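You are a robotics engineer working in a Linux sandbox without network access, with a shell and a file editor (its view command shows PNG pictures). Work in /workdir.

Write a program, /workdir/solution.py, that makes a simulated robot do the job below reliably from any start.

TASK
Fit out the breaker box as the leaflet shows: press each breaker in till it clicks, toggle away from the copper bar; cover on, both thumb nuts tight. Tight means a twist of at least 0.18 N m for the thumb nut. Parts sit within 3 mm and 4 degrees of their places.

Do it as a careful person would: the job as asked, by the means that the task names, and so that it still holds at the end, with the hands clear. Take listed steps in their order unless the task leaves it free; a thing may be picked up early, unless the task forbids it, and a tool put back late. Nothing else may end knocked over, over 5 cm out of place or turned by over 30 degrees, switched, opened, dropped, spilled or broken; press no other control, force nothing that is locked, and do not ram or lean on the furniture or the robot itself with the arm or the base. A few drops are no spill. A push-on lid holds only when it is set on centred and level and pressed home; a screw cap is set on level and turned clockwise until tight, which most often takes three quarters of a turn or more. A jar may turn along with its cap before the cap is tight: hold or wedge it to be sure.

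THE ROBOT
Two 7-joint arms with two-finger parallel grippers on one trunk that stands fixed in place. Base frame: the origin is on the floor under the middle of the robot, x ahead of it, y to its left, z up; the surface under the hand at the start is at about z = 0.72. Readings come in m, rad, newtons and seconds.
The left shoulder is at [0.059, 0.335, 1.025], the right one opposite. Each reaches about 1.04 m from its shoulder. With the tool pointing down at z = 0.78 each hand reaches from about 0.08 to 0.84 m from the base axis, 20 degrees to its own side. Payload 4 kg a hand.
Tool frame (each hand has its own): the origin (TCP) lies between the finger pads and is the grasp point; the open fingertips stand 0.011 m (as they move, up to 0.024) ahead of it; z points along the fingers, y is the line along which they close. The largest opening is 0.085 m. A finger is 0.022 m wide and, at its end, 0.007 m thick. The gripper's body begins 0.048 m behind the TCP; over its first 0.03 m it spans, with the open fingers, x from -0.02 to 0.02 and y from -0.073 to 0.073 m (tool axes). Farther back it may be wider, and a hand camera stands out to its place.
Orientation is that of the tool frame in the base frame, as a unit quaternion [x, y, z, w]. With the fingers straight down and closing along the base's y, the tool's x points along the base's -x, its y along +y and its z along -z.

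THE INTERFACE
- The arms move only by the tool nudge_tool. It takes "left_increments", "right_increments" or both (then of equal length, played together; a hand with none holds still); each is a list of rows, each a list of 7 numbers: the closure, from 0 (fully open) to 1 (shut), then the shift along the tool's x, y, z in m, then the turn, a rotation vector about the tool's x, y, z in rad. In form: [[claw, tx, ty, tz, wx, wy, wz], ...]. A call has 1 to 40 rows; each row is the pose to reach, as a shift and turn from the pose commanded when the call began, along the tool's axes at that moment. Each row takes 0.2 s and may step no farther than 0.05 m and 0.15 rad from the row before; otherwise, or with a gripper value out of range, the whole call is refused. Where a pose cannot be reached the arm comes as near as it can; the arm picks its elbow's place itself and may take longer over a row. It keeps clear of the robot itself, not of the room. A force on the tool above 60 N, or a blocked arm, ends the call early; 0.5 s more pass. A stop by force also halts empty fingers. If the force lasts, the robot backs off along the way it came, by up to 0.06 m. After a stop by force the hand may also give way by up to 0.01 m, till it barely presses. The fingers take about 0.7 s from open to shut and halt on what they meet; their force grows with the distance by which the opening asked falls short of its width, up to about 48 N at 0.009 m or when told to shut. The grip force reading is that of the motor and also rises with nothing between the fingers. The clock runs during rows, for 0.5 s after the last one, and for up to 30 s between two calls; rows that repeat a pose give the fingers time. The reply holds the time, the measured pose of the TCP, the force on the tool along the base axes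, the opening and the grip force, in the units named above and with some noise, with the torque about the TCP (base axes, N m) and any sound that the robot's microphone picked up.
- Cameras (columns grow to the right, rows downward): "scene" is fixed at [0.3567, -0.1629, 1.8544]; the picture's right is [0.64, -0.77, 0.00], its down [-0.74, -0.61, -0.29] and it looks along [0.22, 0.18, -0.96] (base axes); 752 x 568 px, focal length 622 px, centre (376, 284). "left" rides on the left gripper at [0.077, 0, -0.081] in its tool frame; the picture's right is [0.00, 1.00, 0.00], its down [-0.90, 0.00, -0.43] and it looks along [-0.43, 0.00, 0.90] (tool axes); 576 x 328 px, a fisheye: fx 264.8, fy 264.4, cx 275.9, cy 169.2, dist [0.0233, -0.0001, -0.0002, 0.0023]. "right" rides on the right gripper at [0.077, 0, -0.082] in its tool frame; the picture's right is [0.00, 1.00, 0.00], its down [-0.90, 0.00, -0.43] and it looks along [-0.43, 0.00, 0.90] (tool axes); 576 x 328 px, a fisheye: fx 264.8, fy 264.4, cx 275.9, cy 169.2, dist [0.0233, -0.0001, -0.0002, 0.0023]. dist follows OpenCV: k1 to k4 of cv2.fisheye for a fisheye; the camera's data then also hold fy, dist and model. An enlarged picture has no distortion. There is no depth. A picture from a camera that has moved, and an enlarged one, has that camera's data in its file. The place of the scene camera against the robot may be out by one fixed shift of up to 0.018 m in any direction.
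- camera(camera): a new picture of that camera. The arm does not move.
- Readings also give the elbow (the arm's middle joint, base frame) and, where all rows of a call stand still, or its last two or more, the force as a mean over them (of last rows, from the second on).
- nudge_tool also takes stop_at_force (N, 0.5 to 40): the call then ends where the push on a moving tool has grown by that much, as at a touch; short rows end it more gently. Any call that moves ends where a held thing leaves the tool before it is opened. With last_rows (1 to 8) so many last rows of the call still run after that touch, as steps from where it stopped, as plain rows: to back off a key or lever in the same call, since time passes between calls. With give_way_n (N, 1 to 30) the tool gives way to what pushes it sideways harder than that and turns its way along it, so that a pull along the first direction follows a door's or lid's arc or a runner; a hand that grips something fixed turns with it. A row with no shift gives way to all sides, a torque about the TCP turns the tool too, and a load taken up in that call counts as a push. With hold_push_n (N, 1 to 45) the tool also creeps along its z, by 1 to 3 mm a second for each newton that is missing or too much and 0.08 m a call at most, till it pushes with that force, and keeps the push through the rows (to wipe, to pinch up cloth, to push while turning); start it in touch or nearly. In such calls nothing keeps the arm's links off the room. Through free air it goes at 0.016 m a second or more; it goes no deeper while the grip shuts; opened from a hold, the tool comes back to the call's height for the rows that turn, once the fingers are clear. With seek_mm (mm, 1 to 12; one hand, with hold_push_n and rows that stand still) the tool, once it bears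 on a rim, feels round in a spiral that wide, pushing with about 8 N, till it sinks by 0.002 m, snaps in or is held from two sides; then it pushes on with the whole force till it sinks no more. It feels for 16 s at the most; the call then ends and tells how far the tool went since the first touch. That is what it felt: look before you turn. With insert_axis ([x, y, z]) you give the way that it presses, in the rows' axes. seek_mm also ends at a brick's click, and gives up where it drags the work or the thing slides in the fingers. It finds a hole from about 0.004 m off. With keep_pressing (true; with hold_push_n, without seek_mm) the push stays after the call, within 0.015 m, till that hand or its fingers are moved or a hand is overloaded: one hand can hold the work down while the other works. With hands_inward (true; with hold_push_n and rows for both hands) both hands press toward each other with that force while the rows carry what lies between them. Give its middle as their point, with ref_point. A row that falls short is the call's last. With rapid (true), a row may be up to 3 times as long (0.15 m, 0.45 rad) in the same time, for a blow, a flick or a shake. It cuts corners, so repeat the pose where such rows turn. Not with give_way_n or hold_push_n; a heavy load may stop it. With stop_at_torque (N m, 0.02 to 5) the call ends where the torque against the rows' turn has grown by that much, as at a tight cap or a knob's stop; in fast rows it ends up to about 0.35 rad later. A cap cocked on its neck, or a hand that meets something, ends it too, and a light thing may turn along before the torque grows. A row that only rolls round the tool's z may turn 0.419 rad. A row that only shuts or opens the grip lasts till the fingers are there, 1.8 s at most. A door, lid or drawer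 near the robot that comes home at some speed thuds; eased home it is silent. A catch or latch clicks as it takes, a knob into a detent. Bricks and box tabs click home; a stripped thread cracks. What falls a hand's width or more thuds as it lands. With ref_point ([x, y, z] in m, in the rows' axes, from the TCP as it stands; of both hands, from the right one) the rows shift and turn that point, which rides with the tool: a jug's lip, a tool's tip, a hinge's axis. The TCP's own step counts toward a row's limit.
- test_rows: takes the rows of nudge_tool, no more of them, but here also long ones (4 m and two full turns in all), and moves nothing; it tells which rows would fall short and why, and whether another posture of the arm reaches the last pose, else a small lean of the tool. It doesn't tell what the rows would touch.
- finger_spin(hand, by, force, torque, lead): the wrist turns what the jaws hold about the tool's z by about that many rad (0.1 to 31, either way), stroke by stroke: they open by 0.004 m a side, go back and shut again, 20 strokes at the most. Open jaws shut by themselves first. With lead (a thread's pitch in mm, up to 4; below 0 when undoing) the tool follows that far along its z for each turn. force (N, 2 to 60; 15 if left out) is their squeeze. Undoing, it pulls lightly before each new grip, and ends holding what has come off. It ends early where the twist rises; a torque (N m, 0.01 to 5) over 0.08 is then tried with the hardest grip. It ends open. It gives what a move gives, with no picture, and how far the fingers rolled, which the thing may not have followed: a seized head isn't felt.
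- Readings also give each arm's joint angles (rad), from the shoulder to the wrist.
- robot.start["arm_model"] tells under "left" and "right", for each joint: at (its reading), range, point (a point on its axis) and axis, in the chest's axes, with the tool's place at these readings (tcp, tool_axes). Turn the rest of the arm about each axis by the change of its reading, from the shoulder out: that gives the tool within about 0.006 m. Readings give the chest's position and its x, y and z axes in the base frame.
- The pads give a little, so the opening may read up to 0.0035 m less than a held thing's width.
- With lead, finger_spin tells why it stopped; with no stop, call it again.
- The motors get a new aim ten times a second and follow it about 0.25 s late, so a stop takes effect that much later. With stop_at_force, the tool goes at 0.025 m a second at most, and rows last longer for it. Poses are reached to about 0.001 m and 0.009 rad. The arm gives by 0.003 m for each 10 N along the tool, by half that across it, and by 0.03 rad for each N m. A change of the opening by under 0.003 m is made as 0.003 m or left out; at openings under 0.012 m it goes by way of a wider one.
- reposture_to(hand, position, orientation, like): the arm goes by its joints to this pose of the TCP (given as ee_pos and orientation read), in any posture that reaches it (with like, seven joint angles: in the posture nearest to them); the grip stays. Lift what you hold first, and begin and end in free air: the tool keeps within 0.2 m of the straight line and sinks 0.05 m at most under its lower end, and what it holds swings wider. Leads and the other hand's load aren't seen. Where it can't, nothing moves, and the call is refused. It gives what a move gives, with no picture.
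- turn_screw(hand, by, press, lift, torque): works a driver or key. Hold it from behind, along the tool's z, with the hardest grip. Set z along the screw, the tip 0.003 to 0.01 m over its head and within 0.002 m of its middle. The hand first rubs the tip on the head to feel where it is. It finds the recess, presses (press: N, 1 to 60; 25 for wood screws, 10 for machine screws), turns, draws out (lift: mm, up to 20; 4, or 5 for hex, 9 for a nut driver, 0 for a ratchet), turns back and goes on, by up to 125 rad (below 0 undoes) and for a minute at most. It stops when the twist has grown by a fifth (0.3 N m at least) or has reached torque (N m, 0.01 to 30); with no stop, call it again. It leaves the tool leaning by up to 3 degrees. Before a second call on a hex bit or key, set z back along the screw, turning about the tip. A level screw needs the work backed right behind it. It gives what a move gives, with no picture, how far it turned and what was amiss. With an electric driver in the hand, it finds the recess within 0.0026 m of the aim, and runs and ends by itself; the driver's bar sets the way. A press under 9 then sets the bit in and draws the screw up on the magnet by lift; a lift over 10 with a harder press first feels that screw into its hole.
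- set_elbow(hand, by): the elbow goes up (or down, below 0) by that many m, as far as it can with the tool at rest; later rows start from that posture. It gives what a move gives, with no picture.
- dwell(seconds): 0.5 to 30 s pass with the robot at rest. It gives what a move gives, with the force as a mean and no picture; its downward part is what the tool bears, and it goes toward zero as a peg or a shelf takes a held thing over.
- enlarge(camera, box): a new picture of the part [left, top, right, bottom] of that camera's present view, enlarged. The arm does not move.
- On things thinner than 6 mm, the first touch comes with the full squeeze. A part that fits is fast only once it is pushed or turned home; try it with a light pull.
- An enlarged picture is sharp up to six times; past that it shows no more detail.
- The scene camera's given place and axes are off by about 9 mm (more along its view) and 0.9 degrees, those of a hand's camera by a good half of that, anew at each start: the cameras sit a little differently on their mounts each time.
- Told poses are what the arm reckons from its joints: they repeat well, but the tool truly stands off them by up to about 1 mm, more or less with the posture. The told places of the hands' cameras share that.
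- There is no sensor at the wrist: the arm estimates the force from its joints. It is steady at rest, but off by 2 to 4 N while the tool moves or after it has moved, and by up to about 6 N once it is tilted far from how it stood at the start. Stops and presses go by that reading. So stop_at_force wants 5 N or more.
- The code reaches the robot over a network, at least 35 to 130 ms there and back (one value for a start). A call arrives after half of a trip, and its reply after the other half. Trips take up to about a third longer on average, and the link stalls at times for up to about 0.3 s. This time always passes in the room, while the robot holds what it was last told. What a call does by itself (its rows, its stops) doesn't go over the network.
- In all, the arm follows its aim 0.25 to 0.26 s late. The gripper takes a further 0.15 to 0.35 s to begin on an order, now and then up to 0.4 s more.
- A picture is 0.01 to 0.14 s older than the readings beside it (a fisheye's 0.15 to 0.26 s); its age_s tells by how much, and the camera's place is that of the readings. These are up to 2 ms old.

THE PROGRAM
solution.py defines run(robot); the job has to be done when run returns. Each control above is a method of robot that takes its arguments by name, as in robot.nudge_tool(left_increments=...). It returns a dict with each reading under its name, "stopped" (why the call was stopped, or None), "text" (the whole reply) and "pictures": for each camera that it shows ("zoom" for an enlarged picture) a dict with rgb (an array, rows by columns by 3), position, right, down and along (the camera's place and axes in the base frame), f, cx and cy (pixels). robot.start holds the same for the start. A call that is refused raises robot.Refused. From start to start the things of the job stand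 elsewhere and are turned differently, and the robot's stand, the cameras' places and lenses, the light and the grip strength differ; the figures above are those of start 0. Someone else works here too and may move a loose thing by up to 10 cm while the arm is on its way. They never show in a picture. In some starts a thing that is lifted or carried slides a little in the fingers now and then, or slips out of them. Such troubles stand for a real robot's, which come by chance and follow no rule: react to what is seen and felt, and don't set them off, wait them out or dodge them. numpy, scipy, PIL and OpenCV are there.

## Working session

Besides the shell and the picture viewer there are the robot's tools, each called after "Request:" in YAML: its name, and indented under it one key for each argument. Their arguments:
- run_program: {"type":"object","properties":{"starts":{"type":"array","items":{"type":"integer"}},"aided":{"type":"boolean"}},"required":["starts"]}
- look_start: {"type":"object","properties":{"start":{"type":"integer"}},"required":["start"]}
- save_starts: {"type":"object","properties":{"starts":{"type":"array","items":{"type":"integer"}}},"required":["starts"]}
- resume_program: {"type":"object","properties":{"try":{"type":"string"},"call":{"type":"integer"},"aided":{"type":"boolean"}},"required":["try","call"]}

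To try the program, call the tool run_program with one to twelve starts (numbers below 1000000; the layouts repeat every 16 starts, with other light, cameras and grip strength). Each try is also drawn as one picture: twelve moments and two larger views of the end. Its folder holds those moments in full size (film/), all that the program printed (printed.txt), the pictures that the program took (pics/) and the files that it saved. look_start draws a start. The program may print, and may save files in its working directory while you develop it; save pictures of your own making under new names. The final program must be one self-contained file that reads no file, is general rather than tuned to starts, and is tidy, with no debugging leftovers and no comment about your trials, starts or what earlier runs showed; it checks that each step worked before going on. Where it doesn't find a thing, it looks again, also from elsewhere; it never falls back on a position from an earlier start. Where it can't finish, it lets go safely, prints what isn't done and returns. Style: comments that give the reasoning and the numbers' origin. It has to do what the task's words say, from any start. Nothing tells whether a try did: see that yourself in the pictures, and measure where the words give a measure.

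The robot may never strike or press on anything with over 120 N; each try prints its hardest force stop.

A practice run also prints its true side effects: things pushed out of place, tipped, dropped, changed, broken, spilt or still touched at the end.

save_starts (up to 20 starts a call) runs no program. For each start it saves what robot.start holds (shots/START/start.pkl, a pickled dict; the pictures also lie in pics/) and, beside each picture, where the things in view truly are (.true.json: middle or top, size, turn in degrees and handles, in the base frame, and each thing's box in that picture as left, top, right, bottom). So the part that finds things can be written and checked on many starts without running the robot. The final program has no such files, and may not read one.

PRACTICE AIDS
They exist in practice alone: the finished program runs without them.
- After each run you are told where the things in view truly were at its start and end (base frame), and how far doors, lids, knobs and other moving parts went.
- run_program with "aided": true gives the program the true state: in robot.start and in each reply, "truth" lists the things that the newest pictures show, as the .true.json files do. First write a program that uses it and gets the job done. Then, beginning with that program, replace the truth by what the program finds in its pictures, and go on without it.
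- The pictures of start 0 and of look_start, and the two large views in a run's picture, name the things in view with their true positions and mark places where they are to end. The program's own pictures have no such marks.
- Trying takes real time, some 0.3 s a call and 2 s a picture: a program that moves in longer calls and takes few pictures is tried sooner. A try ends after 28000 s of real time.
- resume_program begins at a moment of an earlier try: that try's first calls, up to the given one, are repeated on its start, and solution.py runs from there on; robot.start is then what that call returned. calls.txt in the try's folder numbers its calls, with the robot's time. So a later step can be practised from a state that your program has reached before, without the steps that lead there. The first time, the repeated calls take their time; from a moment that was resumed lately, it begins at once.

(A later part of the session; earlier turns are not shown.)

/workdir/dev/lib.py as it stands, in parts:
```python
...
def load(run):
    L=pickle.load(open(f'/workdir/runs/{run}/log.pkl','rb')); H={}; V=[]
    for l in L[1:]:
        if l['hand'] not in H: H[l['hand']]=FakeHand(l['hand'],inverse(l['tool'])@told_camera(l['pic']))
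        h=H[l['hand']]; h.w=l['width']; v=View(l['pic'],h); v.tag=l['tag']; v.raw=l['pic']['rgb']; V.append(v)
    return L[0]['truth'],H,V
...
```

```bash
cd /workdir && cat dev/hooks.py dev/lib.py tools/show.py; cat /tmp/t9.py; ls runs; ls runs/009_start0
```

```text
# ======== development hooks (not part of the final program)
import pickle, time, sys, traceback
np.set_printoptions(precision=1, suppress=True, linewidth=200)
_LOG, _TXT = [], open('log.txt', 'w')
_S = {'job': None, 'rd': {}}
def _say(*a):
    print(f"{_S['rd'].get('time_s', 0):7.1f}", *a, file=_TXT, flush=True)
def _v(T): 
    v = to_vector(T); return np.r_[v[:3] * 1e3, v[3:] / DEG]
_call = Hand.call
def _call2(self, control, **kw):
    _S['rd'] = self.readings
    r = _call(self, control, **kw)
    _S['n'] = _S.get('n', 0) + 1
    if control == 'enlarge':
        job = _S['job']; pic = dict(r['pictures']['zoom'])
        pic['jpg'] = cv2.imencode('.png', pic.pop('rgb'))[1]
        who = [f.name for f in traceback.extract_stack()[-6:-1]]
        _LOG.append(dict(pic=pic, hand=self.name, lens=self.lens, mount=self.mount, balance=self.balance, width=self.read('grip_width'), who=who, n=_S['n'],
                         hold=self.hold, load=self.load and self.load.kind.name, truth=r.get('truth'), widths=list(job.widths),
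                         things=[(t.kind.name if t.kind else ('board' if t.shape is BOARD else 'leaflet'), t.pose) for t in job.things()]))
        _say(f"#{_S['n']} pic {len(_LOG)-1}", self.name[0], who[-2], who[-3])
    else:
        opts = {k: v for k, v in kw.items() if 'increments' not in k and k not in ('hand', 'position', 'orientation', 'like')}
        if opts or r.get('stopped') or r.get('heard') or control != 'nudge_tool':
            extra = {k: r[k] for k in ('heard', 'fingers rolled', 'strokes') if k in r}
            _say(f"#{_S['n']}", control[:6], self.name[0], opts, 'p', self.tool[:3, 3] * 1e3, 'F', np.array(self.read('wrist_force')), 'w', round(self.read('grip_width') * 1e3, 1), extra or '', r.get('stopped') or '')
    return r
Hand.call = _call2
def _wrap(cls, name, before=None, after=None):
    f = getattr(cls, name)
    def g(self, *a, **k):
        s = before(self, *a, **k) if before else None
        try: r = f(self, *a, **k)
        except Trouble as t:
            if not getattr(t, 'said', 0): _say('TROUBLE in', name, t.args); t.said = 1
            raise
        if after: after(self, s, r, *a, **k)
        return r
    setattr(cls, name, g)
_merit = merit
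def merit(*a, **k):
    r = _merit(*a, **k); _S.setdefault('m', []).append(round(float(r[0]), 2)); return r
_fit = fit
def fit(*a, **k):
    r = _fit(*a, **k); _S.setdefault('f', []).append(round(float(r[1]), 2)); return r
def _clr(): _S['m'] = []; _S['f'] = []
def _tilt(T): return round(float(np.degrees(np.arccos(np.clip(T[2, 2], -1, 1)))))
_wrap(Job, 'pick', lambda s, h, t, g: _say('PICK', h.name, t.kind.name, t.middle * 1e3, 'tilt', _tilt(t.pose), 'width', g.width, 'final', g.final, 'fwd', g.tool[:3, 2], 'tooltilt', 180 - _tilt(t.pose @ g.tool)))
_wrap(Job, 'confirm', lambda s, t, v: (_clr(), t.pose)[1], lambda s, p, r, t, v: _say(' confirm', t.kind.name, r, _S['m'], _v(inverse(p) @ t.pose)))
_wrap(Job, 'check_hold', lambda s, h, v=None: _clr(), lambda s, p, r, h, v=None: _say(' hold', _S['m'][0], max(_S['m']), len(_S['m']), _v(h.hold @ h.grasp.tool)))
_wrap(Job, 'check_box', lambda s, v: (_clr(), s.box.pose)[1], lambda s, p, r, v: _say(' box', r, _S['f'][:1], len(_S['f']), _v(inverse(p) @ s.box.pose)[[0, 1, 2, 5]]))
_wrap(Job, 'tune_camera', lambda s, h: _clr(), lambda s, p, r, h: _say('TUNE', h.name, _v(h.mount), _S['f'][-3:], s.box.pose[:3, 3] * 1e3, round(heading(s.box.pose) / DEG, 2), h.balance.round(2).tolist()))
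_wrap(Job, 'find_fixtures', lambda s, v: _clr(), lambda s, p, r, v: _say('FIXTURES', _S['f'][:6], len(_S['f']), [_v(inverse(s.box.pose) @ t.pose)[[0, 1, 5]] for t in s.fixed[1:]]))
_wrap(Job, 'update', None, lambda s, p, r, v: _say('STOCK', [(t.kind.name[:3], (t.middle * 1e3).round().astype(int).tolist(), _tilt(t.pose)) for t in s.loose], 'missing', [k.name for k in set(s.wanted) if s.missing(k)]))
_wrap(Job, 'unwind', lambda s, h: _say('UNWIND', h.name, h.tool[:3, 3] * 1e3, h.read('joint angles')))
_wrap(Job, 'lower', None, lambda s, p, r, h, place, *a, **k: _say(' lower ->', round(r * 1e3, 1), 'in box', _v(inverse(s.box.pose) @ h.load.pose)))
for _n in ('set_aside', 'fit_breaker', 'put_cover_on', 'screw_nut_on', 'make_room', 'take_stock', 'free_hands'):
    _wrap(Job, _n, lambda s, *a, _n=_n, **k: _say(_n.upper(), round(time.process_time(), 1)))
_wrap(Job, 'move'); _wrap(Job, 'fetch')
_init = Job.__init__
def _init2(self, robot): _S['job'] = self; _init(self, robot)
Job.__init__ = _init2
_run = run
def run(robot):
    try: _run(robot)
    except Exception: _say(traceback.format_exc()); raise
    finally:
        _say('END cpu', time.process_time()); pickle.dump(_LOG, open('log.pkl', 'wb'))
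import pickle,sys,time
src=''.join(open(f'/workdir/src/{f}').read() for f in ('p0_head.py','p1_shapes.py','p2_vision.py','p2b_find.py','p3_arm.py','p4_plan.py'))
exec(compile(src,'sol','exec'))
np.set_printoptions(precision=2,suppress=True,linewidth=170)
class FakeHand:
    def __init__(s,name,lens): s.name=name; s.lens=lens; s.mount=np.eye(4); s.w=0.085
    def read(s,k): return s.w
class T:
    def __init__(s,shape,pose): s.shape=shape; s.pose=pose
def load(run):
    L=pickle.load(open(f'/workdir/runs/{run}/log.pkl','rb')); H={}; V=[]
    for l in L[1:]:
        if l['hand'] not in H: H[l['hand']]=FakeHand(l['hand'],inverse(l['tool'])@told_camera(l['pic']))
        h=H[l['hand']]; h.w=l['width']; v=View(l['pic'],h); v.tag=l['tag']; v.raw=l['pic']['rgb']; V.append(v)
    return L[0]['truth'],H,V
def draw(v,items,scale=2,others=(),gamma=0.7,crop=None):
    im=(255*(v.raw[:,:,::-1]/255.)**gamma).astype(np.uint8)
    im=cv2.resize(im,None,fx=scale,fy=scale,interpolation=cv2.INTER_CUBIC); allp=[]
    for k,(shape,place) in enumerate(items):
        idx=v.visible_edges(shape,place,others)
        px=(v.project(apply(place,shape.points[idx]))+.5)*scale-.5; allp.append(px)
        for p in px: cv2.circle(im,tuple((p*16).astype(int)),14,[(0,0,255),(0,255,0),(255,0,255),(0,255,255),(255,255,0)][k%5],-1,cv2.LINE_AA,4)
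    if crop is not None:
        p=np.vstack(allp)
        if len(p):
            a=np.maximum(p.min(0)-crop,0).astype(int); b=(p.max(0)+crop).astype(int); im=im[a[1]:b[1],a[0]:b[0]]
    return im
def tile(ims,cols,w,path='/tmp/m.png'):
    ims=[cv2.resize(i,None,fx=w/max(i.shape[1],1),fy=w/max(i.shape[1],1),interpolation=cv2.INTER_AREA) for i in ims]
    ims=[np.pad(i[:,:w],((0,0),(0,max(0,w-i.shape[1])),(0,0))) for i in ims]
    rows=[]
    for i in range(0,len(ims),cols):
        r=ims[i:i+cols]; h=max(x.shape[0] for x in r)
        rows.append(np.hstack([np.pad(x,((0,h-x.shape[0]),(0,0),(0,0))) for x in r]+[np.zeros((h,w,3),np.uint8)]*(cols-len(r))))
    cv2.imwrite(path,np.vstack(rows))
def true_box(truth):
    c=[t for t in truth if t['name']=='breaker box'][0]['centre']
    return shift(c[0],c[1],0.732)@turn(z=-np.pi/2)
KINDS={k.name:k for k in (DOUBLE,GROUND_FAULT,SINGLE,NUT_KIND,COVER_KIND,BOX_KIND)}
def logview(e):
    h=FakeHand(e['hand'],e['lens']); h.mount=e['mount']; h.balance=e['balance']; h.w=e['width']
    pic=dict(e['pic']); pic['rgb']=cv2.imdecode(pic['jpg'],1); v=View(pic,h); v.raw=pic['rgb']; v.e=e
    v.things=[Thing(KINDS.get(n),p,{'board':BOARD,'leaflet':LEAFLET,'box':box_shape(e['widths'])}.get(n)) for n,p in e['things']]
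    v.screens=[t for t in v.things if t.shape is not BOARD]
    return v
def logs(run): return pickle.load(open(f'/workdir/runs/{run}/log.pkl','rb'))
def label(im,s):
    im=np.ascontiguousarray(im); cv2.putText(im,str(s),(5,int(im.shape[1]/18)+4),0,im.shape[1]/650,(0,0,255),max(1,im.shape[1]//350)); return im
def V6(T): v=to_vector(T); return np.r_[v[:3]*1e3,v[3:]/DEG]
# show.py run cols width idx... : logged pictures with what the program believed before each
exec(open('/workdir/dev/lib.py').read())
L=logs(sys.argv[1]); ims=[]
for i in sys.argv[4:]:
    plain=i.endswith('p'); i=int(i.rstrip('p')); e=L[i]; v=logview(e)
    items=[(KINDS[e['load']].shape,v.tool@e['hold'])] if e['load'] else []
    items+=[(t.shape,t.pose) for t in v.things]
    ims.append(label(draw(v,[] if plain else items,2),f"{i} {e['who'][-2]}"))
tile(ims,int(sys.argv[2]),int(sys.argv[3]))
exec(open('/workdir/dev/lib.py').read())
from scipy.spatial import cKDTree
P0=dict(hb=.2,u=37,sh=50,nz=8.5,f0=-37,f1=21,f0b=-35,f1b=21,fi=.4,fib=2,fz=4,ni=.5,nu=20,nt=65.5,nc=1,ti=4.2,t0=-15,t1=-5,tt=75,tc=1.8,l0=-3,l1=9,lh=9,r1u=28,r1w=42.5,r2u=-28,r2w=17.5,rr=2,su=-28.5,sr=4.2,bu0=10.5,bu1=17,bh=6,bt=68.5)
sig={k:1.5 for k in P0}; sig.update(u=.05,sh=.3,nu=.1)
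def chamfered(x,y,z,c):
    ins=lambda r:(r[0]+c,r[1]-c)
    return np.vstack([block(x,ins(y),(z[0],z[1]-c)),block(ins(x),y,(z[0],z[1]-c)),block(ins(x),ins(y),z)])
def build(p,slots,gf):
    g=type('P',(),p); H=slots*12.7; S=lambda i:(i-H,H-i)
    solids=[block(S(g.hb),(-g.u,g.u),(g.nz,g.sh)),
      np.vstack([block(S(g.fi),(g.f0,g.f1),(g.fz,g.nz)),block(S(g.fib),(g.f0b,g.f1b),(0,))]),
      np.vstack([block(S(g.ni),(-g.nu,g.nu),(g.sh,g.nt-g.nc)),block(S(g.ni),(g.nc-g.nu,g.nu-g.nc),(g.nt,))]),
      chamfered(S(g.ti),(g.t0,g.t1),(g.nt,g.tt),g.tc)]
    if gf: solids.append(chamfered((-g.bh,g.bh),(g.bu0,g.bu1),(g.nt,g.bt),1))
    lines=[] if gf else [[(-g.lh,g.l0,g.nt),(g.lh,g.l0,g.nt),(g.lh,g.l1,g.nt),(-g.lh,g.l1,g.nt),(-g.lh,g.l0,g.nt)]]
    lines+=mirrored([circle(g.rr,H,u,w,6)[:,[2,0,1]] for u,w in((g.r1u,g.r1w),(g.r2u,g.r2w))],0)
    if not gf: lines+=[circle(g.sr,g.sh+.3,x,g.su,8) for x in (np.arange(slots)-(slots-1)/2)*25.4]
    return Shape(solids,lines=lines,spacing=3)
KS={'double breaker':(2,0),'single breaker':(1,0),'ground-fault breaker':(1,1)}
D=[]; sh={k:build(P0,*a) for k,a in KS.items()}
for run in sys.argv[1:]:
  for i,e in enumerate(logs(run)):
    if e['who'][-2] not in('pick','check_hold'): continue
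    v=logview(e)
    if e['load']: name,P=e['load'],v.tool@e['hold']
    else:
        ax=v.rays([288,288]); t=min((t for t in v.things if t.kind),key=lambda t:np.linalg.norm(np.cross(t.middle-v.camera[:3,3],ax))); name,P=t.kind.name,t.pose
    if name not in KS: continue
    P,s=fit(sh[name],P,[v],[.003]*3+[.07]*3,(5,4,3,2,1.5,1,1))
    if s>.55: D.append([v,name,P,s,i])
print(len(D),np.mean([d[3] for d in D]))
p=dict(P0); K=list(p); nk=len(K)
for it in range(7):
    sh={k:build(p,*a) for k,a in KS.items()}; der={}
    for n,a in KS.items():
        dd=[]
        for k in K:
            s2=build({**p,k:p[k]+0.01},*a); j=cKDTree(s2.points).query(sh[n].points)[1]; d=(s2.points[j]-sh[n].points)/0.01; d[np.abs(d).max(1)>.0025]=0; dd.append(d)
        der[n]=np.array(dd)
    parts=[]; N=nk+6*len(D); tot=np.zeros(N); lee=np.r_[[sig[k] for k in K],([.003]*3+[.05]*3)*len(D)]; tot[:nk]=[p[k]-P0[k] for k in K]; reach=(2,2,1.5,1.2,1,1,.8)[it]*MM
    for di,(v,n,P,_,_) in enumerate(D):
        shape=sh[n]; idx=v.visible_edges(shape,P,()); local,across,*rest=v.match(shape,P,idx,reach)
        way=across@v.camera[:3,:3].T; lever=apply(v.camera,local)-apply(P,shape.middle)
        J=np.zeros((len(idx),N)); J[:,:nk]=np.einsum('kni,ni->nk',der[n][:,idx],way@P[:3,:3]); J[:,nk+6*di:nk+6*di+6]=np.c_[way,np.cross(lever,way)]
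        parts.append(np.column_stack([J,*rest]))
    step,sup=robust_step(np.vstack(parts),reach,np.diag(1/lee**2),tot)
    for i,k in enumerate(K): p[k]+=step[i]
    for di,d in enumerate(D): d[2]=moved(d[2],step[nk+6*di:nk+6*di+6],sh[d[1]].middle)
    print(round(sup,3),end=' ')
print({k:round(float(v),2) for k,v in p.items()})
S=[fit(sh[n],P,[v],[.003]*3+[.07]*3,(1,1))[1] for v,n,P,_,_ in D]; print(np.round(S,2))
o=np.argsort(S); tile([label(draw(D[k][0],[(sh[D[k][1]],D[k][2])],2,crop=25,gamma=.6),D[k][4]) for k in list(o[:4])+list(o[-2:])],3,520)
002_start0
003_start15
004_start15
005_start12
006_start14
007_start14
008_start0
008_start1
008_start2
008_start3
008_start4
008_start5
008_start6
008_start7
009_start0
calls.txt
film
film.png
log.pkl
log.txt
pics
printed.txt
solution.py
```

```bash
cd /workdir && grep -v " pic " runs/009_start0/log.txt | awk '$1>395' | cut -c1-230 | grep -v "hold_push_n" | head -230
```

```text
  398.4  hold 0.67 0.69 42 [-0.8 -0.   0.9 -0.1  1.2 -0. ]
  398.4 SET_ASIDE 40.1
  405.1  hold 0.48 0.51 42 [-0.5  0.   0.6 -0.1  1.2 -0. ]
  407.5 #212 nudge_ l {'stop_at_force': 6} p [384.9  16.4 755.2] F [0.7 4.5 1.1] w 73.9  
  410.8 PICK right single breaker [379.   10.1 757.2] tilt 0 width 40 final True fwd [ 0.  0. -1.] tooltilt 0
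  423.5  confirm single breaker True [0.5, 0.54] [ 0.1  0.4  0.6  0.   0.  -0.1]
  427.9 #221 nudge_ r {'stop_at_force': 8} p [379.4  10.9 794.8] F [-0.6  0.6  1.2] w 53.9  
  431.2  hold 0.5 0.5 42 [-0.8 -0.1 -0.6 -0.   0.3 -0.1]
  436.4  hold 0.69 0.69 42 [-1.4 -0.2 -0.4 -0.1  0.8 -0. ]
  436.4  box True [0.91] 1 [-0.2 -0.5 -0.5  0. ]
  440.8 #228 nudge_ r {'stop_at_force': 8} p [594.5 -85.8 835.2] F [-1.8  1.2 -2.1] w 40.0  
  440.8  lower -> 0.5 in box [15.7  0.3 28.5  0.1 -0.3  0.1]
  440.8  hold 0.78 0.78 1 [-1.1 -0.2 -0.8 -0.   0.7 -0.1]
  440.8  box True [0.95] 1 [ 0.1  0.6  0.2 -0.1]
  441.9 #230 nudge_ r {'stop_at_force': 10} p [595.3 -84.1 828.2] F [-0.5  2.4 -1.6] w 40.0  
  441.9  lower -> -0.3 in box [13.5  0.  21.7 -0.3  0.2 -0.4]
  443.2 #231 nudge_ r {'stop_at_force': 6} p [595.2 -83.6 820.3] F [-0.9  0.3  0.1] w 40.0  stopped in row 2 (right hand): the force on the tool changed by as much as was asked; the commanded pose now lies on the row's line, as fa
  443.2  lower -> 2.8 in box [13.   0.1 13.8 -0.1  0.2 -0.4]
  455.7 FIT_BREAKER 43.4
  455.7 PICK right ground-fault breaker [770.  128.9 745.8] tilt 90 width 41.5 final False fwd [-0.9 -0.4  0. ] tooltilt 25
  464.4  confirm ground-fault breaker True [0.91, 0.83] [ 1.1 -0.2  0.3 -0.2 -1.  -0.3]
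  468.8 #242 nudge_ r {'stop_at_force': 8} p [748.6  90.3 761.8] F [-1.9  1.5 -0.2] w 56.0  
  472.3  hold 0.81 0.81 1 [-0.6 -0.1  0.9 -0.1  0.2  0.3]
  472.3 SET_ASIDE 45.4
  477.2  hold 0.85 0.85 1 [-0.6 -0.1  0.9 -0.2  0.2  0.5]
  479.3 #250 nudge_ r {'stop_at_force': 6} p [404.6  93.6 750.1] F [-1.3  1.1  3.7] w 42.9  
  483.0 PICK left ground-fault breaker [379.1 130.1 732.2] tilt 90 width 74 final False fwd [-0.8 -0.  -0.6] tooltilt 35
  497.1  confirm ground-fault breaker True [0.82, 0.82] [ 0.7 -1.6  0.2 -1.  -0.   0. ]
  501.5 #259 nudge_ l {'stop_at_force': 8} p [376.5 128.5 741.3] F [1.  1.9 0.1] w 85.3  
  505.0  hold 0.64 0.66 42 [-0.9 -0.   1.3  0.1  0.9 -0.2]
  505.0 SET_ASIDE 47.8
  512.4  hold 0.63 0.63 42 [-0.9 -0.   1.7  0.1  0.3 -0.1]
  514.7 #267 nudge_ l {'stop_at_force': 6} p [385.4  16.9 755.6] F [ 0.5  2.1 -2.7] w 73.9  
  518.0 PICK right ground-fault breaker [379.   10.1 757.2] tilt 0 width 40 final True fwd [ 0.  0. -1.] tooltilt 0
  529.3  confirm ground-fault breaker True [0.55, 0.55] [ 0.5  0.3  0.8 -0.  -0.  -0.2]
  533.7 #275 nudge_ r {'stop_at_force': 8} p [379.4  10.2 795.3] F [-1.   1.5  0.2] w 54.5  
  537.0  hold 0.56 0.62 42 [-1.2 -0.   0.3 -0.   0.8 -0. ]
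  542.1  hold 0.6 0.64 42 [-0.6 -0.1 -1.  -0.1  0.7 -0.1]
  542.1  box True [0.91] 1 [ 0.3 -0.2 -0.3  0.1]
  546.6 #282 nudge_ r {'stop_at_force': 8} p [ 594.2 -111.1  833.9] F [1.1 1.1 0. ] w 40.0  
  546.6  lower -> -0.2 in box [41.2 -0.1 27.8  0.3 -0.1 -0.1]
  546.6  hold 0.62 0.63 42 [-0.7 -0.2 -0.9 -0.1  0.8 -0.2]
  546.6  box True [0.95] 1 [-0.2  0.3  0.4 -0.1]
  547.9 #284 nudge_ r {'stop_at_force': 10} p [ 596.2 -108.   827.9] F [-0.6  0.3 -1. ] w 40.0  
  547.9  lower -> -0.6 in box [38.3  1.6 21.4  0.3 -0.2  0.1]
  549.2 #285 nudge_ r {'stop_at_force': 6} p [ 595.2 -108.3  820.8] F [0.1 0.8 1. ] w 40.0  stopped in row 2 (right hand): the force on the tool changed by as much as was asked; the commanded pose now lies on the row's line, as fa
  549.2  lower -> 3.3 in box [38.5  0.5 14.3  0.2 -0.1  0.1]
  561.6 FIT_BREAKER 51.1
  561.6 PICK left single breaker [744.4 367.5 744.4] tilt 90 width 74 final False fwd [-0.9  0.   0.3] tooltilt 20
  575.3  confirm single breaker True [0.54, 0.52] [-0.   0.   0.1 -0.2  0.   0. ]
  579.7 #298 nudge_ l {'stop_at_force': 8} p [741.2 358.3 751.6] F [-1.2 -2.5  3.9] w 85.3  
  583.2  hold 0.41 0.47 42 [-1.4  0.   0.6  0.1  0.3 -0.1]
  583.2 SET_ASIDE 53.6
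  589.2  hold 0.44 0.48 42 [-1.6  0.   1.   0.1 -0.2 -0.2]
  591.6 #305 nudge_ l {'stop_at_force': 6} p [371.1   1.4 740.5] F [ 0.1 -2.1  2.8] w 73.9  
  594.9 PICK left single breaker [379.   10.1 732.2] tilt 90 width 40 final False fwd [-0.8 -0.  -0.6] tooltilt 35
  604.8  confirm single breaker True [0.79, 0.79] [ 0.2 -0.2 -1.8 -0.5  0.   0. ]
  609.3 #312 nudge_ l {'stop_at_force': 8} p [405.3  34.8 747.2] F [ 1.6  2.7 -0.7] w 53.9  
  612.8  hold 0.87 0.87 1 [-3.2 -0.1  4.2 -0.  -0.3 -0.1]
  612.8 SET_ASIDE 56.2
  619.9  hold 0.57 0.6 42 [-3.8 -0.2  5.  -0.  -0.4 -0.1]
  622.2 #320 nudge_ l {'stop_at_force': 6} p [390.9 -98.8 799.5] F [ 2.1  2.9 -1.7] w 40.0  
  625.5 PICK right single breaker [ 379.  -109.9  757.2] tilt 0 width 40 final True fwd [ 0.  0. -1.] tooltilt 0
  636.1  confirm single breaker True [0.57, 0.56] [-0.3 -2.   0.8 -0.  -0.  -0.1]
  640.5 #327 nudge_ r {'stop_at_force': 8} p [ 380.5 -111.5  795. ] F [0.1 1.4 2.2] w 53.9  
  643.8  hold 0.46 0.49 42 [-0.4 -0.1 -0.7 -0.   0.6 -0.1]
  649.1  hold 0.74 0.74 1 [-0.4 -0.1 -0.6 -0.1  0.6 -0.2]
  649.1  box True [0.93] 1 [ 0.3 -0.  -0.3  0. ]
  653.3 #334 nudge_ r {'stop_at_force': 8} p [ 595.2 -136.5  834.2] F [0.3 2.5 1.1] w 40.0  
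  653.3  lower -> -0.3 in box [66.5  0.2 27.7  0.   0.   0. ]
  653.3  hold 0.83 0.83 1 [-0.3 -0.2 -0.2 -0.1  0.5 -0.1]
  653.3  box True [0.96] 1 [-0.1  0.4  0.6 -0. ]
  654.4 #336 nudge_ r {'stop_at_force': 10} p [ 595.5 -133.2  829.7] F [-0.6  2.5  0. ] w 40.0  
  654.4  lower -> 0.2 in box [63.9  0.6 22.2  0.3 -0.3 -0. ]
  655.7 #337 nudge_ r {'stop_at_force': 6} p [ 595.7 -133.1  820.8] F [-1.2  3.   1.6] w 40.0  stopped in row 2 (right hand): the force on the tool changed by as much as was asked; the commanded pose now lies on the row's line, as
  655.7  lower -> 2.3 in box [63.8  0.6 13.3  0.1 -0.3 -0. ]
  665.9 FIT_BREAKER 59.5
  665.9 PICK left single breaker [820.3 196.1 741.5] tilt 96 width 74 final False fwd [-0.8  0.   0.6] tooltilt 31
  683.0  confirm single breaker True [0.53] [-1.1 -1.8  0.1  0.  -0.7  1. ]
  687.4 #349 nudge_ l {'stop_at_force': 8} p [818.1 206.2 748.8] F [-0.4  2.3 -0.6] w 85.3  
  690.9  hold 0.5 0.52 42 [ 0.3  0.1 -2.3  0.1  0.9 -0.1]
  690.9 SET_ASIDE 62.1
  703.0  hold 0.18 0.29 42 [ 0.3  0.1 -2.3  0.1  0.9 -0.1]
  705.5 #359 nudge_ l {'stop_at_force': 6} p [371.3   2.7 746.8] F [-1.1 -2.   4. ] w 73.9  stopped in row 1 (left hand): the force on the tool changed by as much as was asked; the commanded pose now lies on the row's line, as far
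  705.5 TROUBLE in set_aside ('something lies where the single breaker was to stand', array([ 0.4, -0. ,  0.7]))
  705.5 FREE_HANDS 62.6
  707.0  hold 0.18 0.48 42 [ 0.4  0.1  7.   0.1 -1.5 -0.1]
  707.0 SET_ASIDE 62.9
  713.8  hold 0.44 0.45 42 [ 0.2  0.1  7.1  0.1 -1.6 -0.1]
  716.2 #365 nudge_ l {'stop_at_force': 6} p [394.5 129.7 746.5] F [0.3 0.4 0.1] w 73.9  
  719.5 TAKE_STOCK 63.4
  726.8  box True [0.97] 1 [ 0.3 -0.7 -1.   0. ]
  726.8  confirm single breaker True [0.77, 0.77] [ 0.4  0.1 -3.  -0.2  0.  -0. ]
  726.8 STOCK [('cov', [595, -410, 754], 0), ('thu', [729, -378, 742], 4), ('thu', [747, -247, 742], 15), ('sin', [382, 130, 733], 90)] missing []
  726.8 FIT_BREAKER 63.9
  726.8 PICK left single breaker [382.1 130.3 732.6] tilt 90 width 74 final False fwd [-0.9  0.   0.3] tooltilt 20
  730.6  confirm single breaker True [0.54, 0.51] [ 0.1 -0.9 -0.2 -0.3 -0.   0. ]
  735.1 #376 nudge_ l {'stop_at_force': 8} p [392.9 129.6 740.1] F [ 1.  -0.5  0.3] w 85.3  
  738.6  hold 0.46 0.51 42 [-2.4 -0.1  2.1 -0.  -0.8 -0.1]
  738.6 SET_ASIDE 66.3
  744.6  hold 0.48 0.48 42 [-1.7 -0.1  1.2 -0.  -0.5 -0.2]
  747.0 #383 nudge_ l {'stop_at_force': 6} p [ 370.6 -119.2  740.5] F [ 0.4 -2.3  4.8] w 73.9  
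  750.3 PICK left single breaker [ 379.  -109.9  732.2] tilt 90 width 74 final False fwd [-0.7 -0.  -0.7] tooltilt 45
  755.3  confirm single breaker True [0.96, 0.95] [ 0.2 -0.7 -1.1 -0.4 -0.   0. ]
  759.7 #389 nudge_ l {'stop_at_force': 8} p [ 376.1 -112.5  741. ] F [ 1.7  2.5 -1.7] w 85.3  
  763.2  hold 0.73 0.73 1 [ 0.  -0.  -0.4 -0.1  1.9  0.2]
  763.2 SET_ASIDE 68.9
  769.5 #394 nudge_ l {} p [384.7 134.7 785.1] F [ 1.5  0.2 -1.4] w 62.1  stopped in row 7 (left hand): the held thing left the tool; the commanded pose is now the measured one
  769.5 TROUBLE in move ('the single breaker slipped out of the left hand', array([0.4, 0.1, 0.8]))
  769.5 FREE_HANDS 69.0
  770.6 TAKE_STOCK 69.0
  777.1  box True [0.92] 1 [ 0.3 -0.4 -0.5 -0. ]
  777.1 STOCK [('cov', [595, -410, 754], 0), ('thu', [729, -378, 742], 4), ('thu', [747, -247, 742], 15)] missing ['single breaker']
  805.6  box True [0.75] 1 [-0.8  0.6  1.   0.1]
  805.6  confirm cover True [0.88, 0.86] [-0.4  0.3  0.2 -0.   0.  -0. ]
  805.6  confirm thumb nut True [0.56] [ 0.2 -0.3  0.1  0.   1.1  0. ]
  805.6  confirm thumb nut True [0.79] [ 0.3  0.1 -0.3 -0.1 -2.2 -0.1]
  805.6 STOCK [('cov', [595, -409, 755], 0), ('thu', [729, -377, 742], 4), ('thu', [747, -247, 742], 14)] missing ['single breaker']
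  862.6  box True [0.81] 1 [ 0.3 -0.2 -0.1  0. ]
  862.6  confirm cover True [0.81, 0.8] [ 0.3 -0.  -0.8  0.  -0.  -0. ]
  862.6  confirm thumb nut True [0.6, 0.59] [ 0.7  0.8 -1.5  3.3 -2.5 -0.2]
  862.6  confirm thumb nut True [0.62] [ 1.4 -1.6 -0.7 -5.8 -4.3 -0.3]
  862.6 STOCK [('cov', [595, -410, 754], 0), ('thu', [729, -377, 740], 0), ('thu', [746, -248, 741], 8)] missing ['single breaker']
  921.5  box True [0.76] 1 [ 0.1  0.  -0.1 -0.1]
  921.5  confirm cover True [0.76, 0.77] [-0.1 -0.3  0.4  0.  -0.   0. ]
  921.5  confirm thumb nut True [0.59, 0.58] [ 0.3  0.8 -0.   0.   0.  -0.2]
  921.5  confirm thumb nut True [0.8] [ 0.2 -0.6  0.4 -0.4 -1.7  0. ]
  921.5 STOCK [('cov', [595, -410, 754], 0), ('thu', [728, -377, 740], 0), ('thu', [746, -248, 741], 7)] missing ['single breaker']
  921.5 FIT_BREAKER 83.0
  921.5 TROUBLE in fetch ('no single breaker is to be seen',)
  921.5 FREE_HANDS 83.0
  925.0 TAKE_STOCK 83.0
  953.0  box True [0.79] 1 [-0.4  0.2  0.6  0. ]
  953.0  confirm cover True [0.86, 0.86] [-0.1  0.3  0.2 -0.  -0.   0. ]
  953.0  confirm thumb nut True [0.54, 0.54] [-0.6 -0.5  0.1 -0.  -0.  -0.1]
  953.0  confirm thumb nut True [0.83] [ 0.2  0.6 -0.7  0.8 -0.7 -0. ]
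  953.0 STOCK [('cov', [595, -410, 755], 0), ('thu', [729, -377, 741], 0), ('thu', [746, -248, 741], 8)] missing ['single breaker']
 1010.1  box True [0.79] 1 [ 0.3 -0.2 -0.2  0.1]
 1010.1  confirm cover True [0.79, 0.78] [ 0.1  0.1 -0.3  0.   0.  -0. ]
 1010.1  confirm thumb nut True [0.66, 0.69] [ 0.2  0.2 -0.3  0.  -0.  -0.1]
 1010.1  confirm thumb nut True [0.69] [ 0.8 -1.4 -0.1 -4.  -1.2 -0.1]
 1010.1 STOCK [('cov', [595, -410, 754], 0), ('thu', [729, -377, 740], 0), ('thu', [745, -248, 740], 5)] missing ['single breaker']
 1068.0  box True [0.77] 1 [ 0.2 -0.1 -0.3 -0. ]
 1068.0  confirm cover True [0.78, 0.78] [ 0.  -0.3  0.3  0.   0.   0. ]
 1068.0  confirm thumb nut True [0.55, 0.56] [ 0.1  0.3  0.4  0.   0.  -0.2]
 1068.0  confirm thumb nut True [0.71] [ 0.8 -0.5 -0.1 -1.5 -1.9 -0. ]
 1068.0 STOCK [('cov', [595, -410, 755], 0), ('thu', [728, -378, 741], 0), ('thu', [745, -249, 740], 5), ('sin', [317, 133, 766], 89)] missing []
 1068.0 FIT_BREAKER 93.9
 1068.0 PICK right single breaker [316.7 132.9 766. ] tilt 89 width 25.4 final False fwd [ 0.   0.7 -0.7] tooltilt 44
 1077.4  confirm single breaker False [0.23] [ 0.  0. -0. -0.  0.  0.]
 1077.4 TAKE_STOCK 95.7
 1085.2  box False [] 0 [0. 0. 0. 0.]
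 1085.2 STOCK [('cov', [595, -410, 755], 0), ('thu', [728, -378, 741], 0), ('thu', [745, -249, 740], 5), ('sin', [343, 118, 759], 1)] missing []
 1085.2 PICK right single breaker [343.2 118.5 758.6] tilt 1 width 40 final True fwd [ 0.  0. -1.] tooltilt 1
 1090.8  confirm single breaker True [0.47, 0.53] [-0.1  1.2 -0.6  1.3 -0.5 -0.1]
 1095.2 #586 nudge_ r {'stop_at_force': 8} p [343.3 118.4 795.3] F [1.  2.7 0. ] w 53.9  
 1098.7  hold 0.37 0.43 42 [  9.9   0.1  10.3   0.  -45.3   0. ]
 1098.7 SET_ASIDE 99.0
 1103.1  hold 0.28 0.62 42 [-0.9 -0.1  0.4  0.1  0.4  0.1]
 1108.2  hold 0.43 0.46 42 [-0.8 -0.2 -0.7  0.1  0.7  0.1]
 1110.6 #595 nudge_ r {'stop_at_force': 6} p [379.4  11.2 796. ] F [1.2 1.3 4.9] w 40.0  
 1114.3 PICK right single breaker [379.   10.1 757.2] tilt 0 width 40 final True fwd [ 0.  0. -1.] tooltilt 0
 1118.3  confirm single breaker True [0.5, 0.56] [-0.9  0.8  0.7  0.   0.  -0.4]
 1122.7 #602 nudge_ r {'stop_at_force': 8} p [378.8   9.9 795.6] F [-0.1  2.3  1.4] w 53.9  
 1126.2  hold 0.48 0.48 42 [-0.7 -0.1 -0.4 -0.1  0.7 -0. ]
 1131.4  hold 0.78 0.78 1 [-0.7 -0.2 -0.3 -0.2  0.7 -0.1]
 1131.4  box True [0.9] 1 [-0.3  0.2 -0.1 -0. ]
 1135.5 #609 nudge_ r {'stop_at_force': 8} p [ 595.7 -161.4  835.3] F [ 0.9  2.5 -0.1] w 40.0  
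 1135.5  lower -> 0.6 in box [91.5  1.2 28.6  0.2 -0.1 -0.1]
 1135.5  hold 0.85 0.85 1 [-0.5 -0.2 -0.5 -0.2  0.3 -0.3]
 1135.5  box True [0.93] 1 [-0.2  0.7  0.5 -0. ]
 1136.7 #611 nudge_ r {'stop_at_force': 10} p [ 595.4 -158.3  828.8] F [ 0.2  3.6 -1.2] w 40.0  
 1136.7  lower -> -0.2 in box [88.3  0.3 21.8  0.1  0.3  0.2]
 1138.0 #612 nudge_ r {'stop_at_force': 6} p [ 595.6 -158.8  821.3] F [-0.3  1.9  0.2] w 40.0  stopped in row 2 (right hand): the force on the tool changed by as much as was asked; the commanded pose now lies on the row's line, as
 1138.0  lower -> 3.3 in box [89.1  0.5 14.3  0.1  0.1  0.2]
 1148.3 PUT_COVER_ON 102.3
 1152.1  box True [0.82] 1 [ 0.7 -0.5  0.  -0. ]
 1152.1 PICK right cover [ 594.9 -409.7  754.5] tilt 0 width 12 final True fwd [ 0.  0. -1.] tooltilt 0
 1158.5  confirm cover True [0.78, 0.79] [-0.6  0.4  0.1 -0.  -0.  -0.1]
 1162.9 #625 nudge_ r {'stop_at_force': 8} p [ 648.3 -408.6  771.2] F [-0.4  1.9  0. ] w 32.8  
 1166.4  hold 0.65 0.69 42 [-1.7  0.1  1.9  0.2  0.7 -0.1]
 1171.3  hold 0.39 0.44 42 [-1.8  0.   1.1 -0.2  0.6 -0.1]
 1171.3  box True [0.69] 1 [-0.1  0.3  0.9 -0.1]
 1173.3 #632 nudge_ r {'stop_at_force': 10} p [647.4 -68.5 845.8] F [ 0.7  2.1 -4.7] w 11.9  
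 1173.3  lower -> -0.7 in box [ 0.3  0.1 80.9  0.2  0.  -0.3]
 1174.8 #633 nudge_ r {'stop_at_force': 6} p [647.8 -67.8 829.9] F [ 0.2  1.6 -3.2] w 11.9  
 1174.8  lower -> 1.0 in box [-0.7  0.4 65.1  0.   0.5 -0.3]
 1178.4 SCREW_NUT_ON 103.9
 1178.4 PICK right thumb nut [ 728.4 -377.6  740.6] tilt 0 width 26 final True fwd [ 0.  0. -1.] tooltilt 0
 1186.2  confirm thumb nut True [0.75] [ 0.2 -0.7  3.   0.1 -4.   0. ]
 1190.6 #640 nudge_ r {'stop_at_force': 8} p [ 731.1 -378.5  766.2] F [-1.3  0.8 -0.2] w 40.3  
 1193.9  hold 0.89 0.89 1 [ 2.1 -0.  -4.4 -0.   3.9  0. ]
 1193.9 SET_ASIDE 106.3
 1201.0  hold 0.8 0.8 1 [ 2.3 -0.  -4.9  0.   4.7 -0. ]
 1202.6 #648 nudge_ r {'stop_at_force': 6} p [377.6 131.6 761.8] F [1.  2.1 3.8] w 0.0  stopped in row 1 (right hand): the force on the tool changed by as much as was asked; the commanded pose now lies on the row's line, as far al
 1202.6 TROUBLE in set_aside ('the thumb nut slipped out of the right hand', array([0.4, 0.1, 0.7]))
 1202.6 FREE_HANDS 106.5
 1204.0 TAKE_STOCK 106.5
 1210.2  box False [] 0 [ 0.  0.  0. -0.]
 1210.2 STOCK [('thu', [745, -249, 740], 5), ('thu', [372, 125, 735], 176)] missing []
 1210.2 SCREW_NUT_ON 107.0
 1210.2 PICK right thumb nut [ 744.9 -248.6  740.3] tilt 5 width 26 final True fwd [ 0.  0. -1.] tooltilt 5
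 1216.7  confirm thumb nut True [0.66] [-0.9  1.1  2.6  1.  -0.4  0.1]
 1221.1 #659 nudge_ r {'stop_at_force': 8} p [ 745.  -244.6  765.9] F [0.4 1.5 1.1] w 40.3  
 1224.6  hold 0.85 0.85 1 [ 1.2 -0.  -3.4  0.   4.2 -0. ]
 1224.6 SET_ASIDE 109.2
 1230.5  hold 0.86 0.86 1 [ 1.5 -0.  -4.3  0.1  5.1 -0. ]
 1232.6 #667 nudge_ r {'stop_at_force': 6} p [378.3  69.  753.5] F [0.9 1.3 1.2] w 26.4  stopped in row 2 (right hand): the force on the tool changed by as much as was asked; the commanded pose now lies on the row's line, as far a
 1232.6 TROUBLE in set_aside ('something lies where the thumb nut was to stand', array([0.4, 0.1, 0.7]))
 1232.6 FREE_HANDS 109.4
 1234.1  hold 0.83 0.83 1 [ 0.7  0.  -4.7  0.1  6.1 -0. ]
 1234.1 SET_ASIDE 109.4
 1236.4  hold 0.85 0.85 1 [ 0.7  0.  -4.9  0.1  6.1 -0. ]
 1238.5 #673 nudge_ r {'stop_at_force': 6} p [377.5  69.4 752.8] F [0.7 1.1 1.3] w 26.4  stopped in row 2 (right hand): the force on the tool changed by as much as was asked; the commanded pose now lies on the row's line, as far a
 1238.5 TROUBLE in set_aside ('something lies where the thumb nut was to stand', array([0.4, 0.1, 0.7]))
 1238.5 SCREW_NUT_ON 109.6
 1238.5 Traceback (most recent call last):
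  File "solution.py", line 1660, in run
    try: _run(robot)
         ~~~~^^^^^^^
  File "solution.py", line 1588, in run
    job.insist(job.screw_nut_on, side)
    ~~~~~~~~~~^^^^^^^^^^^^^^^^^^^^^^^^
  File "solution.py", line 1317, in insist
    return step(*arguments)
  File "solution.py", line 1628, in g
    try: r = f(self, *a, **k)
             ~^^^^^^^^^^^^^^^
  File "solution.py", line 1564, in screw_nut_on
    hand = self.fetch(NUT_KIND, seat, 25 * MM)
```

```bash
cd /workdir && grep " pic " runs/009_start0/log.txt | awk '$1>1140' ; cat shots/0/pics/*scene*.true.json 2>/dev/null | python3 -c "
import json,sys
d=json.load(sys.stdin)
for t in (d if isinstance(d,list) else d.get('things',d)): print(t)
" | cut -c1-330 | head -30; ls shots shots/0 shots/0/pics
```

```text
 1152.1 #620 pic 187 r look_at put_cover_on
 1158.5 #623 pic 188 r pick g
 1166.4 #628 pic 189 r check_hold g
 1171.3 #631 pic 190 r aim fetch
 1186.2 #638 pic 191 r pick g
 1193.9 #643 pic 192 r check_hold g
 1201.0 #646 pic 193 r check_hold g
 1206.9 #652 pic 194 r look_at take_stock
 1210.2 #655 pic 195 r look_at take_stock
 1216.7 #657 pic 196 r pick g
 1224.6 #662 pic 197 r check_hold g
 1230.5 #665 pic 198 r check_hold g
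 1234.1 #669 pic 199 r check_hold g
 1236.4 #671 pic 200 r check_hold g
{'name': 'breaker cover', 'centre': [0.595, -0.41, 0.753], 'size': [0.306, 0.166, 0.027], 'yaw': -90.0, 'tilt': 0, 'foot_top_z': [0.74, 0.767], 'box': [502, 360, 672, 551]}
{'name': 'double breaker', 'centre': [0.626, 0.138, 0.757], 'size': [0.05, 0.074, 0.075], 'yaw': -20.0, 'tilt': 90, 'foot_top_z': [0.732, 0.782], 'box': [326, 222, 372, 272]}
{'name': 'ground-fault breaker', 'centre': [0.463, 0.212, 0.741], 'size': [0.025, 0.074, 0.075], 'yaw': -180.0, 'tilt': 89, 'foot_top_z': [0.72, 0.762], 'box': [235, 263, 280, 310]}
{'name': 'single breaker', 'centre': [0.745, 0.368, 0.744], 'size': [0.025, 0.074, 0.075], 'yaw': 79.0, 'tilt': 90, 'foot_top_z': [0.732, 0.757], 'box': [277, 124, 320, 165]}
{'name': 'single breaker', 'centre': [0.477, 0.316, 0.744], 'size': [0.025, 0.074, 0.075], 'yaw': -180.0, 'tilt': 79, 'foot_top_z': [0.718, 0.77], 'box': [203, 232, 246, 273]}
{'name': 'ground-fault breaker', 'centre': [0.771, 0.129, 0.744], 'size': [0.025, 0.074, 0.075], 'yaw': 164.0, 'tilt': 90, 'foot_top_z': [0.732, 0.757], 'box': [370, 180, 414, 224]}
{'name': 'single breaker', 'centre': [0.628, 0.386, 0.741], 'size': [0.025, 0.074, 0.075], 'yaw': 90.0, 'tilt': 103, 'foot_top_z': [0.715, 0.766], 'box': [240, 160, 274, 200]}
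{'name': 'single breaker', 'centre': [0.821, 0.196, 0.74], 'size': [0.025, 0.074, 0.075], 'yaw': 0.0, 'tilt': 96, 'foot_top_z': [0.717, 0.763], 'box': [366, 144, 406, 183]}
{'name': 'thumb nut', 'centre': [0.729, -0.378, 0.74], 'size': [0.026, 0.026, 0.017], 'yaw': -161.0, 'tilt': 0, 'foot_top_z': [0.732, 0.749], 'box': [595, 373, 608, 388]}
{'name': 'thumb nut', 'centre': [0.745, -0.248, 0.74], 'size': [0.026, 0.026, 0.017], 'yaw': 116.0, 'tilt': 0, 'foot_top_z': [0.732, 0.749], 'box': [537, 321, 553, 337]}
{'name': 'breaker box', 'centre': [0.595, -0.07, 0.771], 'size': [0.3, 0.16, 0.078], 'yaw': -90.0, 'tilt': 0, 'foot_top_z': [0.732, 0.809], 'box': [328, 241, 516, 417]}
{'name': 'breaker box kit board', 'centre': [0.64, -0.11, 0.73], 'size': [0.96, 0.32, 0.02], 'yaw': -90.0, 'tilt': 0, 'foot_top_z': [0.72, 0.74], 'box': [208, 126, 718, 568]}
shots:
0
1
10
11
12
13
14
15
2
3
4
5
6
7
8
9

shots/0:
pics
start.pkl

shots/0/pics:
000_left.json
000_left.png
000_left.true.json
000_right.json
000_right.png
000_right.true.json
000_scene.json
000_scene.png
000_scene.true.json
```

```bash
cd /workdir && python3 tools/show.py 009_start0 3 560 191p 192p 196p 194p 195p 197
```

```text
(no output)
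```

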